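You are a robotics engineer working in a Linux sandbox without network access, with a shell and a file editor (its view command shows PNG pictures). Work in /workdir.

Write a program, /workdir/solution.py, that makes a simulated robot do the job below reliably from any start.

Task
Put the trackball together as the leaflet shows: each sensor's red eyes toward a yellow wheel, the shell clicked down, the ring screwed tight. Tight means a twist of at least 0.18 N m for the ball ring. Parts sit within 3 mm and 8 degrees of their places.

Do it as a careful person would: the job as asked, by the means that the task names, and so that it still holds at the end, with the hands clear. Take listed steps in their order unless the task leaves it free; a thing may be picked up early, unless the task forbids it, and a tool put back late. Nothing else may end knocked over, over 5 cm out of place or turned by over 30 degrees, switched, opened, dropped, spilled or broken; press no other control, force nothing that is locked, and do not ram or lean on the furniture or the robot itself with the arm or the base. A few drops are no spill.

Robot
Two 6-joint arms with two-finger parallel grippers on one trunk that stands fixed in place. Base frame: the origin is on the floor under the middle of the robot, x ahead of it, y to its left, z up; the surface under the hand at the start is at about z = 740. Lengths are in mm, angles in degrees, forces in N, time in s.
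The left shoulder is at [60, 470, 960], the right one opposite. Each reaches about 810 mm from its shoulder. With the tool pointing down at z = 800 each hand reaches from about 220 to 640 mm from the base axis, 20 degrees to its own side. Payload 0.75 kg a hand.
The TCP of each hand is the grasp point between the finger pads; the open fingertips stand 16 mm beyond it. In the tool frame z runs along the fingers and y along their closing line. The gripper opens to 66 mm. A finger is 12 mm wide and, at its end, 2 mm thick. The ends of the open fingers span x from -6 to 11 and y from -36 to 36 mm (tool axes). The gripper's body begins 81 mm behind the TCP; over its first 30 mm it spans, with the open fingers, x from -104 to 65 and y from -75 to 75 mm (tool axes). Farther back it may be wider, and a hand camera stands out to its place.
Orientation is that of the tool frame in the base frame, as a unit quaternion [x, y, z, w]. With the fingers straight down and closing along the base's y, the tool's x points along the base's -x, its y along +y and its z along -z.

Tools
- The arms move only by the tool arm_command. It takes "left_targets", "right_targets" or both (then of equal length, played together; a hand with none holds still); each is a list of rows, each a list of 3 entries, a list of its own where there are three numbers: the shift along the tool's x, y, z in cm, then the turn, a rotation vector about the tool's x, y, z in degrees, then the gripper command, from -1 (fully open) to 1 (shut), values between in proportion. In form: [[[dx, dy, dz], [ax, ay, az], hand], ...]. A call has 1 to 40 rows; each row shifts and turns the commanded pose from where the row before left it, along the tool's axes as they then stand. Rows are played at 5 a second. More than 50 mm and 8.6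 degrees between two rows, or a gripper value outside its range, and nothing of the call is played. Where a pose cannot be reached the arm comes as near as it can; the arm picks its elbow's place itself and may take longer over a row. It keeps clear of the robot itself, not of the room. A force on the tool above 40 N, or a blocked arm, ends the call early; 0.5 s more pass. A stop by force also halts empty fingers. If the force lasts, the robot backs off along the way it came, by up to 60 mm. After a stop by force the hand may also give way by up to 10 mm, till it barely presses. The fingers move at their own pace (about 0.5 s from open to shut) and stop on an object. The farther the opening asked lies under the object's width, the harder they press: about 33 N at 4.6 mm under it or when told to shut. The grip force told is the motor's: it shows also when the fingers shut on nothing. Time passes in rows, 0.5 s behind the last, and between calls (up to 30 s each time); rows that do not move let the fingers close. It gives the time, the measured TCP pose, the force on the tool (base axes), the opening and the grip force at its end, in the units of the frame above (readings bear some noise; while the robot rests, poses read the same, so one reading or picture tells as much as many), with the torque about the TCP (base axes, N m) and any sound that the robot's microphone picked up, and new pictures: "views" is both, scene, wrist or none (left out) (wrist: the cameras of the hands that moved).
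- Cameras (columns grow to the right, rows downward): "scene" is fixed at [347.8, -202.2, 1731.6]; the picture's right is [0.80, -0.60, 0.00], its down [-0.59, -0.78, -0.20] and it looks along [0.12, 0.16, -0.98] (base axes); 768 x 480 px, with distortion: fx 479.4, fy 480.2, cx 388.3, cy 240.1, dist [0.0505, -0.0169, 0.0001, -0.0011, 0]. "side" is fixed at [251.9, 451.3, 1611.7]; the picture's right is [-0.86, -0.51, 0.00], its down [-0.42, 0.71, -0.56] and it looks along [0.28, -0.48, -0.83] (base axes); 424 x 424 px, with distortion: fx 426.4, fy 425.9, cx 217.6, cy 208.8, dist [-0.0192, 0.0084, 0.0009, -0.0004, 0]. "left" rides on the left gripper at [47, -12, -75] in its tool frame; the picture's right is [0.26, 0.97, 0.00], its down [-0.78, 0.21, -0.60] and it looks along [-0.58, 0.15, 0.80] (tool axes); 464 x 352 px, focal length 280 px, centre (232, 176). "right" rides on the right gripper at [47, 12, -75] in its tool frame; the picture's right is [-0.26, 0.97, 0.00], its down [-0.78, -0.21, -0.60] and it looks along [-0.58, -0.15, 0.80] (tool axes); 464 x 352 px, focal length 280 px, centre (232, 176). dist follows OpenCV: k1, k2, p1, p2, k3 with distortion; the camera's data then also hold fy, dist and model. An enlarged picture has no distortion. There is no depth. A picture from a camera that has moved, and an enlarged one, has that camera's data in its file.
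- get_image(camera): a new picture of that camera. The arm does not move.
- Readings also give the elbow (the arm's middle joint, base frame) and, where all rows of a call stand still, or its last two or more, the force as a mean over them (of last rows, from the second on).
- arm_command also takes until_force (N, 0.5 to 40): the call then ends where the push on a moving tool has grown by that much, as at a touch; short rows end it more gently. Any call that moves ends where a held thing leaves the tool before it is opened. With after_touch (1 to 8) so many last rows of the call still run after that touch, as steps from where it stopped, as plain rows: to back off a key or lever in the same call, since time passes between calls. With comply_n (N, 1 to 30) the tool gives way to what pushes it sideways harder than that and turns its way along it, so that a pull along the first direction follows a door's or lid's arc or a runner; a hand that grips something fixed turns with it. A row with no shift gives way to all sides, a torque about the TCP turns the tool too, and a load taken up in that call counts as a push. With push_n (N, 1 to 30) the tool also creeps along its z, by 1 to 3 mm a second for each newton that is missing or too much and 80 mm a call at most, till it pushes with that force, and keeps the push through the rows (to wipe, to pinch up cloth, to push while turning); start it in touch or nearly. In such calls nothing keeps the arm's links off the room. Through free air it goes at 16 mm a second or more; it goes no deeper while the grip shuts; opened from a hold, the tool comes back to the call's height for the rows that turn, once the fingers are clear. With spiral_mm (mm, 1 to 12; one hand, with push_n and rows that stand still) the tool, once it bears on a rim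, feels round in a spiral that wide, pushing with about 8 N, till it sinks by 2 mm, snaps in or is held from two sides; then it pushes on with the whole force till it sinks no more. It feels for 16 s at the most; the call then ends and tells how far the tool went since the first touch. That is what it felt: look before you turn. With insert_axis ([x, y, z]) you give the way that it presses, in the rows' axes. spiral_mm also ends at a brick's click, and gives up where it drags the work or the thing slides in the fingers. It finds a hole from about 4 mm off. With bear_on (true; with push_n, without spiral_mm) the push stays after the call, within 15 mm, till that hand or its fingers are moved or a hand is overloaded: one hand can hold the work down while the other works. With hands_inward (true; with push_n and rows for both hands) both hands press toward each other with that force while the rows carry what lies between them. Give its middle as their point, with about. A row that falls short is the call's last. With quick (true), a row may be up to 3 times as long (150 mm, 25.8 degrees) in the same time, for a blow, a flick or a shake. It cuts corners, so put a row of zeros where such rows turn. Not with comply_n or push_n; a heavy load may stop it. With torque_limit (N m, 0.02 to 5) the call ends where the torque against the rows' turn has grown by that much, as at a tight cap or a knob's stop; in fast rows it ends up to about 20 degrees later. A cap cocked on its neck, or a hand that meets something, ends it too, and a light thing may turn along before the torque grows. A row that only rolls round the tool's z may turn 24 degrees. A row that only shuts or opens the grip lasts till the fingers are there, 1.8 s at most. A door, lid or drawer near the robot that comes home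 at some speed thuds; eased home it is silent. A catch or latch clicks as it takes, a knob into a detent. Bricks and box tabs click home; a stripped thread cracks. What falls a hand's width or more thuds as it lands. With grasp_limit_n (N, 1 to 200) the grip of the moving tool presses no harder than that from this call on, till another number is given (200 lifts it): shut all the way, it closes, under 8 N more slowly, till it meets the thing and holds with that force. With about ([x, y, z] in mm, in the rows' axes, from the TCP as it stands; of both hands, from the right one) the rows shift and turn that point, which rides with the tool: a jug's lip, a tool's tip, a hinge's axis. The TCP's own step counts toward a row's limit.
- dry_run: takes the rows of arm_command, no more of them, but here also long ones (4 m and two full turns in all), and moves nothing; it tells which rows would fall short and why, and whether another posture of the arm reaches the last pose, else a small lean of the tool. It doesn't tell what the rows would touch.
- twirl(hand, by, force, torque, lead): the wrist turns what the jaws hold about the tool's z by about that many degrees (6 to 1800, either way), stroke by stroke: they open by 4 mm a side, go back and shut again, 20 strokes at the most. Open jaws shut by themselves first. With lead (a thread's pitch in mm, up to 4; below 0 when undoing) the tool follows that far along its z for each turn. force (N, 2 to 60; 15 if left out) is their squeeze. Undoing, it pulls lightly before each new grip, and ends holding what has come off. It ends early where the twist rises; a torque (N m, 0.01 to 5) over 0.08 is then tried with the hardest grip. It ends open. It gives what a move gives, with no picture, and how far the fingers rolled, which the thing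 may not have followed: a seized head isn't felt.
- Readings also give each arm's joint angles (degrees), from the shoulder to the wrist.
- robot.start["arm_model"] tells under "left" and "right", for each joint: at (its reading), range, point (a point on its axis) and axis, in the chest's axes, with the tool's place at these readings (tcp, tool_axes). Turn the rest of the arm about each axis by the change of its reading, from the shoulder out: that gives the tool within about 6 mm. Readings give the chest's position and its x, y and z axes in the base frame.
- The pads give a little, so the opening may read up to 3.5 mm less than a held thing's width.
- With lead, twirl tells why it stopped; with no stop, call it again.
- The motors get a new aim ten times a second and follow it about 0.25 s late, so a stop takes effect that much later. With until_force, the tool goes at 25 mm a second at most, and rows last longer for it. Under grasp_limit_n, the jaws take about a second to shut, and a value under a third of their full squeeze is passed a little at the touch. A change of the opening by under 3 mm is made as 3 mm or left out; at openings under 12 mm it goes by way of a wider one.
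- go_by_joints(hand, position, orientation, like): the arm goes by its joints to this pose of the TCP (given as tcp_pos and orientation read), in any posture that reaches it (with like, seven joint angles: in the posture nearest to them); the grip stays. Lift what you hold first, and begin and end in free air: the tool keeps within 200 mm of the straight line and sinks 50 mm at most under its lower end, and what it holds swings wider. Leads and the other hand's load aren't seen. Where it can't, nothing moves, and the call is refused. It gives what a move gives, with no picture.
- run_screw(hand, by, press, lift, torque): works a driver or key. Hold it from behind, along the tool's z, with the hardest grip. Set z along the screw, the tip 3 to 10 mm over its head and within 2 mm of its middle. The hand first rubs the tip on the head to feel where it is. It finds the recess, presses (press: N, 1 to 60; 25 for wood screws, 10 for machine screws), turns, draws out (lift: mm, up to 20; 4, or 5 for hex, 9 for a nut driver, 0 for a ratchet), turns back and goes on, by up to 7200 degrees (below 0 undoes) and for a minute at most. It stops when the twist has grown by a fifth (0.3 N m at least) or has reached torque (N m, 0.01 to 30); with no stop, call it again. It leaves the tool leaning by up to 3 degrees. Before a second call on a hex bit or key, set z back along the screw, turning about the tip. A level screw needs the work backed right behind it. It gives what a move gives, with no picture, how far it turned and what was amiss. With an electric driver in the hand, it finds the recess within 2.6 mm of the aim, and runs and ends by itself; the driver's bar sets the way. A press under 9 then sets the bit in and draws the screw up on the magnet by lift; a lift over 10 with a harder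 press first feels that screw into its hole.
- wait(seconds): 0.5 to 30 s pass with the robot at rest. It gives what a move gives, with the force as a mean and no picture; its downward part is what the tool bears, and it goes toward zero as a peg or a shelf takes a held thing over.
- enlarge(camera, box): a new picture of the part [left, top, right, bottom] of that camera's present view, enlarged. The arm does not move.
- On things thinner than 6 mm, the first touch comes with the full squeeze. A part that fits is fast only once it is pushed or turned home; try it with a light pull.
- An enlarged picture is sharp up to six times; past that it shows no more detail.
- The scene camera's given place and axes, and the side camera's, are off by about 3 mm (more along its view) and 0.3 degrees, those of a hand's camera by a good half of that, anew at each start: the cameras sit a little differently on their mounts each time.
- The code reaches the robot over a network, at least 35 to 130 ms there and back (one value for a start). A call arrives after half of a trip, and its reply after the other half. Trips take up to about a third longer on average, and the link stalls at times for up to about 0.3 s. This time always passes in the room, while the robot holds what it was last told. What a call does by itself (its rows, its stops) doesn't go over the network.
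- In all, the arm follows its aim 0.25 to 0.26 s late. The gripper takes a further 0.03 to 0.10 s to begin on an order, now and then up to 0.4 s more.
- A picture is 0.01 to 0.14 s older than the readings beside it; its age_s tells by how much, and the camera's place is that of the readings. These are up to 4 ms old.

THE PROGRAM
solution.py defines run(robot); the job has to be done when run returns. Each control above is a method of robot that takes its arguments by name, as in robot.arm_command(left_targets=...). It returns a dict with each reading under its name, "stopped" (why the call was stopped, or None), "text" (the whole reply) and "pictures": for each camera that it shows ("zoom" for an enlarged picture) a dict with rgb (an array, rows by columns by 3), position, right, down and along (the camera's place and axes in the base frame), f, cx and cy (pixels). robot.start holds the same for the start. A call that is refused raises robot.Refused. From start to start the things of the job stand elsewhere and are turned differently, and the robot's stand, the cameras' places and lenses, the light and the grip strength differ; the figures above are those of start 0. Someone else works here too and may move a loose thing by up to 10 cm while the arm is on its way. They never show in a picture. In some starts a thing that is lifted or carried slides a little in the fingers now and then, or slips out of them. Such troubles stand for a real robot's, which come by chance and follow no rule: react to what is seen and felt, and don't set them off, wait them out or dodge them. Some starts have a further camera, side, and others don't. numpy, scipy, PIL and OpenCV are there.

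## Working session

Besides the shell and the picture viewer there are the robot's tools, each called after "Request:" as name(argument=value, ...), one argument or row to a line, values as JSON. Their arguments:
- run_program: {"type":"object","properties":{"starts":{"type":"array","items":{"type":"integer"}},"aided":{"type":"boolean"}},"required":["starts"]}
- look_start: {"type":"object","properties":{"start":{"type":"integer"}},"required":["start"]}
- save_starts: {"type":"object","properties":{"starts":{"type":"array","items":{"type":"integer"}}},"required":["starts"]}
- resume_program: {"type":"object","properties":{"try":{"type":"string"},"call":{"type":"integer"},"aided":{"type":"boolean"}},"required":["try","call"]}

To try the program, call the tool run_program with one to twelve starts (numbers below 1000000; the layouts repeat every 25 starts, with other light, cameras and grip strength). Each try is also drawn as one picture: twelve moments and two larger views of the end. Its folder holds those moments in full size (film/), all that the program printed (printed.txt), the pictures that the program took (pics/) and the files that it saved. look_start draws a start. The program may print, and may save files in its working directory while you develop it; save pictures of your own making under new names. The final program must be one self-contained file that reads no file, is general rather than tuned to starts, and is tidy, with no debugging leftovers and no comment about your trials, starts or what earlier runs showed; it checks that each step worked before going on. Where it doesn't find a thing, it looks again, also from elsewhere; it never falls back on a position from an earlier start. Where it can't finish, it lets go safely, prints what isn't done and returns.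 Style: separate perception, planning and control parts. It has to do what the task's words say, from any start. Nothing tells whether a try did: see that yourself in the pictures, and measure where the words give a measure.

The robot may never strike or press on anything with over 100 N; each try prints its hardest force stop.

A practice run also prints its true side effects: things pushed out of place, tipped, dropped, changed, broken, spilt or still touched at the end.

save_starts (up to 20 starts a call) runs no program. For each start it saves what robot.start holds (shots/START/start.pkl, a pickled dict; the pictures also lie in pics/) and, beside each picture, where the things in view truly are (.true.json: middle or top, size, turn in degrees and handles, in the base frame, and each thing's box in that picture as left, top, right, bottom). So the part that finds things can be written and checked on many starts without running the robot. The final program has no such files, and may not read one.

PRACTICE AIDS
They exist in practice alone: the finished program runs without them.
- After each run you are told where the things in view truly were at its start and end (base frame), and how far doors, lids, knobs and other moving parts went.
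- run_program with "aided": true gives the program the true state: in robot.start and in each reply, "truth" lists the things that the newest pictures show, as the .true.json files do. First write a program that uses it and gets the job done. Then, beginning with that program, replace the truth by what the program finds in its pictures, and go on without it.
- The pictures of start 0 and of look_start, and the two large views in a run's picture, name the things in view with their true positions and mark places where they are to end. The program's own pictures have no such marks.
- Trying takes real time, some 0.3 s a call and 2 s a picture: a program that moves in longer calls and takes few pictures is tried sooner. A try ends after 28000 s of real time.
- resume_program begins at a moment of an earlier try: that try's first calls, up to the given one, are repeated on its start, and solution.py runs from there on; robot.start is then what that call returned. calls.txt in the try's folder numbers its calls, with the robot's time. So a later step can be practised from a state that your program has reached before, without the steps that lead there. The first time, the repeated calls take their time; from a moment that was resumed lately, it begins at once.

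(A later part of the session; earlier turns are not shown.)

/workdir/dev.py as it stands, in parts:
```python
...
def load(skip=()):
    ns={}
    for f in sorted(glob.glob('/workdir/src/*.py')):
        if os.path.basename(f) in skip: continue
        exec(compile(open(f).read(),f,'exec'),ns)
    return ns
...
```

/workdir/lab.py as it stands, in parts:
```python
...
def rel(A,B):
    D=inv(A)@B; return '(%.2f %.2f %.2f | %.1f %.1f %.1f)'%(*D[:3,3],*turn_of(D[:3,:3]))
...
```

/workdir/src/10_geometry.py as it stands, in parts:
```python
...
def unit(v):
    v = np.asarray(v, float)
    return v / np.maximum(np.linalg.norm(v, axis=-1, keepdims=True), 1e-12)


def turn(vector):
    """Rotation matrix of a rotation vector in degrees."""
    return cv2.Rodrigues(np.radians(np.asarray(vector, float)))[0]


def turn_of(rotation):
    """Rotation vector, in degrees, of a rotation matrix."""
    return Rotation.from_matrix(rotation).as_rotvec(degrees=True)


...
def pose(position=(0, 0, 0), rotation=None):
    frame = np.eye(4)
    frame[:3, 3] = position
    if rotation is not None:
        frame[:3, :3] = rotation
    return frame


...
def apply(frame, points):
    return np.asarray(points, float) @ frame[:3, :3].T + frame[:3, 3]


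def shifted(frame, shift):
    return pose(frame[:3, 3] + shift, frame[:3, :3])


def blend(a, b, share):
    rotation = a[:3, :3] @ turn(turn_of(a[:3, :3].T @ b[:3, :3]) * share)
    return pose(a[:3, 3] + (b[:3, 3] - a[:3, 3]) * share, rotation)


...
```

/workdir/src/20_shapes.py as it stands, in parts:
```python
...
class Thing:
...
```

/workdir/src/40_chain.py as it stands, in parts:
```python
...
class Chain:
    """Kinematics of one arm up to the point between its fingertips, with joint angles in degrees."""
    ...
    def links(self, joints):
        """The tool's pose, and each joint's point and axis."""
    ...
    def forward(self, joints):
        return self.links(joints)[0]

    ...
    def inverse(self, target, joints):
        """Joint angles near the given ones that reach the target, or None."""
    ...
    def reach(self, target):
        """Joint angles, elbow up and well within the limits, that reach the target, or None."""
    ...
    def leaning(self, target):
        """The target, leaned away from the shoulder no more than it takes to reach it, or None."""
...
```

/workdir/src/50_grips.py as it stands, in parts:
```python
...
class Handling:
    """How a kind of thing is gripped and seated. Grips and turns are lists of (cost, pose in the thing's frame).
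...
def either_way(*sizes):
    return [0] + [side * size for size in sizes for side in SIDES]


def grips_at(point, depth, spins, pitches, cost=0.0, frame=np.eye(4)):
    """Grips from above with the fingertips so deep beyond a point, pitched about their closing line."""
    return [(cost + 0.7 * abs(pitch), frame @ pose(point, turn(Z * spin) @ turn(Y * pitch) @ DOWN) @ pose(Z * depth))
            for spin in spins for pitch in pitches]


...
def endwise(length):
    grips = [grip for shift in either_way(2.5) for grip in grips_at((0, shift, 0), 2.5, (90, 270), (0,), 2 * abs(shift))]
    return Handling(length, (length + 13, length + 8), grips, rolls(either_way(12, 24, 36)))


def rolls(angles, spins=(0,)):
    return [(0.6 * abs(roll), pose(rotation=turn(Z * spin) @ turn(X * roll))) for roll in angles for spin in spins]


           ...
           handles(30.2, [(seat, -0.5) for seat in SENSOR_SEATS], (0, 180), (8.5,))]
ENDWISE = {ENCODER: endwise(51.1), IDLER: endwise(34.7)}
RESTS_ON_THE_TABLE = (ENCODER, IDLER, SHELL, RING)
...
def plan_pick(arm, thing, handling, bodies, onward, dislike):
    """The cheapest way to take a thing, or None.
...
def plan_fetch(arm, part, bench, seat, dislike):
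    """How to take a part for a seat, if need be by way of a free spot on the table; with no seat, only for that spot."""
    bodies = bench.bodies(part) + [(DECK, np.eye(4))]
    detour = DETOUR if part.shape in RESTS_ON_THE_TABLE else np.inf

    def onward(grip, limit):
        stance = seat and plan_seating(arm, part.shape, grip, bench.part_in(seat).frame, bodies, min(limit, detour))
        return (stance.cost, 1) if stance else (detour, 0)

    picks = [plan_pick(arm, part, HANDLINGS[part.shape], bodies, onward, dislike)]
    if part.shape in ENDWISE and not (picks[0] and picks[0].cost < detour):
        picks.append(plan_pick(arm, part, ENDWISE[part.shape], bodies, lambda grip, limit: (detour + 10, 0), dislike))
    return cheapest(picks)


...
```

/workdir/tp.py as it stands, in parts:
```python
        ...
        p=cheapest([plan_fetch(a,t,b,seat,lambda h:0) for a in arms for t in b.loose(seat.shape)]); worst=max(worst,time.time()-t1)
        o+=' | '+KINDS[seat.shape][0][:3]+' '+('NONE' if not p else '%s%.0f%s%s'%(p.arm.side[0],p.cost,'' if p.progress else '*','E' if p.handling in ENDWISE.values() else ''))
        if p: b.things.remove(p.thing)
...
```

```bash
cd /workdir
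python - <<'E'
def sub(path, old, new):
    s=open(path).read(); assert s.count(old)==1,(path,old,s.count(old)); open(path,'w').write(s.replace(old,new))
sub('src/50_grips.py','ENDWISE = {ENCODER: endwise(51.1), IDLER: endwise(34.7)}',
'''BY_THE_WHEEL = Handling(20.0, (32, 27), grips_at((-21.2, 0, 0), 4.0, (0, 180), either_way(12, 24)), rolls(either_way(10, 20, 30)), clear=16.0)
MAKESHIFTS = {ENCODER: [endwise(51.1), BY_THE_WHEEL], IDLER: [endwise(34.7)]}''')
sub('src/50_grips.py','''    if part.shape in ENDWISE and not (picks[0] and picks[0].cost < detour):
        picks.append(plan_pick(arm, part, ENDWISE[part.shape], bodies, lambda grip, limit: (detour + 10, 0), dislike))
''','''    if not (picks[0] and picks[0].cost < detour):
        picks += [plan_pick(arm, part, makeshift, bodies, lambda grip, limit: (detour + 10, 0), dislike)
                  for makeshift in MAKESHIFTS.get(part.shape, ())]
''')
E
sed -i "s/'E' if p.handling in ENDWISE.values() else ''/'w%d'%p.handling.width if p.handling not in HANDLINGS.values() else ''/" tp.py; python tp.py 1 5 9 10 11 17 18| cut -c1-150
cat > src/60_arm.py <<'E'
# ----------------------------------------------------------------------------- control: one arm

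SLACK = np.array([0.31, 0.66, 0.42, 0.07, 0.08, 0.23])
AIM_SCATTER = np.array([0.11, 0.16, 0.23, 0.13, 0.22, 0.19])
STIFFNESS = np.radians([45.0, 150.0, 170.0, 10.0, 37.0, 10.0]) * 1000
ZERO_SPREAD = np.array([0.7, 0.7, 1.0, 1.5, 2.0, 2.0])
ZERO_DRIFT = np.array([0.1, 0.15, 0.15, 0.3, 0.3, 0.3])
FULL_OPENING = 66.0
TRANSIT = TABLE + 105
NO_FORCE = np.zeros(3)


class Setback(Exception):
    """A step did not go as planned; the job looks again and retries."""


class Arm:
    """Moves the point between the fingertips, making up for the joints' friction, sag and zero errors."""

    def __init__(self, robot, side):
        start = robot.start
        self.robot, self.side, self.sign = robot, side, 1 if side == "left" else -1
        chest = pose(start["chest position"], Rotation.from_matrix(np.array(start["chest axes"]).T).as_matrix())
        self.chain = Chain(start["arm_model"][side], chest)
        self.home = pose((120, 230 * self.sign, 950), DOWN)
        self.zero_error, self.zero_spread = np.zeros(6), np.diag(ZERO_SPREAD ** 2)
        self.sag = np.array([0.0, 0.32, -0.55, 0.0, -0.08, 0.0])
        self.sag_spread = np.square([0.03, 0.15, 0.15, 0.04, 0.05, 0.05])
        self.sounds = ""
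        self.take(start)
        self.aim, self.learnt_at, self.asked = self.hand, self.joints, FULL_OPENING
        lens = apply(inv(self.hand), start["pictures"][side]["position"])
        self.mount = pose(lens, turn(Z * -15 * self.sign) @ turn(Y * -36.65) @ turn(Z * 90))
        self.calibrated = self.oriented = False
        self.load = self.handling = None

    def take(self, reply):
        def read(name):
            return np.array(reply[f"{self.side}_{name}"], float)

        reading = pose(read("tcp_pos"), Rotation.from_quat(read("orientation")).as_matrix()) @ TIP
        rough = read("joint angles")[JOINTS]
        exact = self.chain.inverse(reading, rough)
        self.joints = rough if exact is None else exact
        self.opening, self.twist = float(read("gripper_width")), -read("wrist_torque") @ reading[:3, 2]
        self.sounds += "".join(line for line in reply["text"].splitlines() if line.startswith("heard"))
        self.force, CLOCK[0] = read("ft_force"), reply["time_s"]  #dev
        if "heard" in reply["text"]: log('   SOUND', [l for l in reply['text'].splitlines() if 'heard' in l][:2])  #dev

    def call(self, control, **arguments):
        try:
            reply = control(**arguments)
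        except self.robot.Refused as refusal:
            raise Setback(f"a move of the {self.side} arm was refused: {refusal}") from refusal
        self.take(reply)
        if reply["stopped"]:
            self.aim = self.chain.forward(self.joints)
            raise Setback(f"the {self.side} arm was {reply['stopped']}")

    @property
    def hand(self):
        return self.chain.forward(self.joints + self.zero_error)

    @property
    def carried(self):
        """The load where it is now."""
        return Thing(self.load.shape, self.hand @ self.load.frame)

    def learn_errors(self, seen, known, doubt):
        """Revise the joints' zero errors by a thing seen at one pose and known, within doubt, to be at another.

        Returns the seen pose as the revised hand has it.
        """
        held = inv(self.hand) @ seen
        drift = ZERO_DRIFT * min(1.0, 0.15 + np.abs(self.joints - self.learnt_at).max() / 40)
        self.zero_spread += np.diag(drift ** 2)
        _, points, axes = self.chain.links(self.joints + self.zero_error)
        effect = np.r_[np.radians(np.cross(axes, seen[:3, 3] - points)).T, axes.T]
        miss = np.r_[known[:3, 3] - seen[:3, 3], turn_of(known[:3, :3] @ seen[:3, :3].T)]
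        gain = self.zero_spread @ effect.T @ np.linalg.inv(effect @ self.zero_spread @ effect.T + np.diag(np.square(doubt)))
        self.zero_error = self.zero_error + gain @ miss
        self.zero_spread -= gain @ effect @ self.zero_spread
        self.learnt_at = self.joints
        return self.hand @ held

    def doubt_errors(self):
        self.zero_spread, self.oriented = np.diag(ZERO_SPREAD ** 2), False

    def send(self, steps):
        """Play (shift, turn) steps of the TCP, rounded as the robot rounds them, and keep track of the aim."""
        grip = float(np.clip(1 - 2 * self.asked / FULL_OPENING, -1, 1))
        for first in range(0, len(steps), 40):
            rows = []
            for shift, spin in steps[first:first + 40]:
                self.aim = stepped(self.aim, shift, spin)
                rows.append([(shift / 10).round(2).tolist(), spin.tolist(), grip])
            self.call(self.robot.arm_command, **{f"{self.side}_targets": rows})

    def play(self, aims):
        here, steps = self.aim, []
        for aim in aims:
            distance, twist = gap(here @ inv(TIP), aim @ inv(TIP))
            for left in range(int(max(distance / 45, twist / 8.3)) + 1, 0, -1):
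                change = TIP @ inv(here) @ blend(here, aim, 1 / left) @ inv(TIP)
                steps.append((change[:3, 3].round(1), turn_of(change[:3, :3]).round(1)))
                here = stepped(here, *steps[-1])
        self.send(steps)

    def aim_for(self, readings, way=0.0, force=NO_FORCE):
        """The aim that holds the joints at these readings while they go that way and the hand exerts that force."""
        tool, jacobian = self.chain.jacobian(readings)
        lever = np.linalg.norm((apply(tool, -110 * Z) - self.chain.points[1])[:2])
        lead = way * SLACK + jacobian[:3].T @ force * np.degrees(1) / STIFFNESS
        return self.chain.forward(readings + self.sag + lead - 0.00315 * lever * np.eye(6)[1])

    def follow(self, *legs, force=NO_FORCE):
        """Run through legs of true joint angles; returns how far each joint ends short, and whether it moved."""
        here, aims = self.joints, []
        for leg in legs:
            readings = np.array(leg) - self.zero_error
            ways = np.clip(np.diff(np.r_[[here], readings], axis=0) * len(leg) / 0.06, -1, 1)
            aims += [self.aim_for(joints, way, force) for joints, way in zip([here, *readings], [ways[0], *ways])]
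            self.sag_spread += (AIM_SCATTER / 3) ** 2 * min(1.0, 0.1 + np.abs(readings[-1] - here).max() / 40)
            here = readings[-1]
        self.play(aims + aims[-1:])
        return here - self.joints, np.abs(ways[-1]) > 0.9

    def follow_freely(self, *legs):
        """Follow legs through free air, and learn the joints' sag from where they end."""
        short, moved = self.follow(*legs)
        gain = moved * self.sag_spread / (self.sag_spread + AIM_SCATTER ** 2)
        self.sag += gain * np.clip(short, -1.0, 1.0)
        self.sag_spread *= 1 - gain

    def line(self, start, end, step):
        """True joint angles along a straight line, easing in and out."""
        distance, twist = gap(start, end)
        leg = [self.joints + self.zero_error]
        for share in eased(int(max(distance / step, twist / 4)) + 1, 0.5):
            leg.append(self.chain.inverse(blend(start, end, share), leg[-1]))
            if leg[-1] is None:
                raise Setback(f"the {self.side} arm cannot reach")
        return leg[1:]

    def glide(self, target, step=6.0):
        self.follow_freely(self.line(self.hand, target, step))

    def reachable(self, target):
        hand = self.chain.leaning(target)
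        if hand is None:
            raise Setback(f"the {self.side} arm cannot reach")
        return hand

    def raised(self, hand):
        return self.reachable(shifted(hand, Z * max(0.0, TRANSIT - hand[2, 3])))

    def rise(self):
        if self.hand[2, 3] < TRANSIT - 8:
            self.glide(self.raised(self.hand), 9.0)

    def swing(self, target):
        """Go by the joints, at a height between those of both ends."""
        start, end = self.joints + self.zero_error, self.chain.reach(target)
        distance, twist = gap(self.hand, target)
        leg = []
        for share in eased(int(max(distance / 26, twist / 4.7, *np.abs(end - start) / (4, 4, 4, 4, 4, 5))) + 2, 0.7):
            joints = start + (end - start) * share
            hand = self.chain.forward(joints)
            hand[2, 3] = self.hand[2, 3] + (target[2, 3] - self.hand[2, 3]) * share
            levelled = self.chain.inverse(hand, joints)
            leg.append(joints if levelled is None else levelled)
        self.follow_freely(leg)

    def travel(self, target):
        """Go to a pose in free air; unless it is near, go up, across and down."""
        target = self.reachable(target)
        far = np.linalg.norm((target - self.hand)[:2, 3]) > 35
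        if far or np.abs(self.chain.reach(target) - self.joints).max() > 40:
            self.rise()
            self.swing(self.raised(target))
        if gap(self.hand, target)[0] > 4 or not far:
            self.glide(target, 8.0)

    def park(self):
        if gap(self.hand, self.home)[0] > 40:
            self.rise()
            self.swing(self.home)

    def go_home(self):
        """Park by the robot's own joint move, which also makes the aim known."""
        if self.hand[2, 3] < TRANSIT + 55:
            self.park()
        joints = self.chain.reach(self.home)
        aim = self.aim_for(joints - self.zero_error)
        tcp = aim @ inv(TIP)
        self.call(self.robot.go_by_joints, hand=self.side, position=tcp[:3, 3].tolist(), like=np.insert(joints, 2, 0.0).tolist(),
                  orientation=Rotation.from_matrix(tcp[:3, :3]).as_quat().tolist())
        self.aim = aim

    def settle(self, target, within):
        """Come down onto the target, again and again until the hand is that near to it sideways."""
        for attempt in range(12):
            over = shifted(target, 2 * Z)
            if self.hand[2, 3] > over[2, 3]:
                self.follow_freely(self.line(self.hand, target, 3.0))
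            else:
                self.follow_freely(self.line(self.hand, over, 3.0), self.line(over, target, 3.0))
            miss = np.abs(self.hand[:3, 3] - target[:3, 3])
            if max(*miss[:2], miss[2] - 1.0) < within * (1 + max(0, attempt - 4) / 4):
                log('   settled', attempt + 1, rel(target, self.hand))  #dev
                return
        raise Setback(f"the {self.side} hand does not come to rest at its place")

    def nudge(self, shift):
        """Shift the aim slowly without turning it, which the arm does most truly."""
        count = int(np.ceil(np.linalg.norm(shift) / 0.9))
        self.play([shifted(self.aim, shift * (k + 1) / count) for k in range(count)])

    def sink(self, target, way=-Z):
        """Go that way until the hand is level with the target or held up; returns how far it is short."""
        lag = 0.0
        while True:
            short = (target - self.hand)[:3, 3] @ way
            if short < 0.6 or lag > 5.5:
                return short
            step = np.clip(short, 1.0, 4.0)
            self.nudge(way * step)
            lag += step - (short - (target - self.hand)[:3, 3] @ way)
            log('      sink', rel(target, self.hand), 'lag %.1f' % lag, self.force)  #dev

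    def lean(self, hand, force, rows=3):
        """Aim so far beyond the given pose that the soft joints press with this force there."""
        readings = self.chain.inverse(hand, self.joints + self.zero_error) - self.zero_error
        way = np.clip(self.chain.jacobian(readings)[1][:3].T @ force * np.degrees(10) / STIFFNESS, -1, 1)
        aim = self.aim_for(readings, way, force)
        self.play([blend(self.aim, aim, min(1.0, (k + 1) / rows)) for k in range(rows + 1)])

    def relax(self):
        self.lean(self.hand, NO_FORCE, 2)

    def haul(self, path, friction):
        """Drag what the fingers hold through these poses, making up for its friction and for what the hand lags."""
        lag = np.zeros(3)
        for target in path:
            way = unit((target - self.hand)[:3, 3] * [1, 1, 0])
            self.follow(self.line(self.hand, target, 5.0), force=friction * way + lag)
            lag += 0.08 * (target - self.hand)[:3, 3] * [1, 1, 0]
            log('      haul', (target - self.hand)[:3, 3], lag, self.force, self.opening)  #dev
            if np.linalg.norm(lag) > 8:
                raise Setback("the base does not slide")
        self.relax()

    def roll(self, degrees, pace):
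        """Turn the last joint alone, by at most pace degrees a row."""
        count = max(1, int(np.ceil(abs(degrees) / pace)))
        self.send([(np.zeros(3), Z * round(degrees / count, 1))] * count)

    def grip(self, opening):
        self.asked = opening
        self.play([self.aim] * 3)


def stepped(aim, shift, spin):
    return aim @ inv(TIP) @ pose(shift, turn(spin)) @ TIP


def eased(count, ease):
    """Shares of a way, from just after 0 to 1, closer together at both ends."""
    shares = (np.arange(count) + 1) / count
    return shares - ease * np.sin(2 * np.pi * shares) / (2 * np.pi)
E
```

```text
1 lane 19/15 blk0 drag l10 h1 p1.0 t10 0.6s | enc l0 | enc l66 | idl l142*w34 | sen l0 | sen l0 | she r0 | bal r0 | rin r0 3.8s
5 lane 32/23 blk0 drag r18 h2 p1.0 t18 0.8s | enc l0 | enc l2 | idl l80*w34 | sen l0 | sen l10 | she r0 | bal r4 | rin r0 1.7s
9 lane 0/0 blk0 drag l33 h1 p1.0 t24 0.8s | enc l20 | enc l92 | idl l0 | sen l0 | sen l4 | she r10 | bal r0 | rin r0 4.2s
10 lane 17/17 blk0 drag l100 h0 p0.6 t30 0.3s | enc l2 | enc l109 | idl l0 | sen l0 | sen l4 | she r0 | bal r0 | rin r0 2.1s
11 lane 2/7 blk0 drag l18 h3 p1.0 t10 0.9s | enc l13 | enc l112*w20 | idl l0 | sen l0 | sen l0 | she r0 | bal r0 | rin r2 2.2s
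17 lane 14/14 blk0 drag l50 h0 p1.0 t36 1.3s | enc l2 | enc l85*w51 | idl l56 | sen l0 | sen l0 | she r0 | bal r0 | rin r0 2.5s
18 lane 31/32 blk0 drag l18 h1 p1.0 t18 0.5s | enc l2 | enc l103*w20 | idl l0 | sen l0 | sen l0 | she r0 | bal r0 | rin r0 0.8s
```

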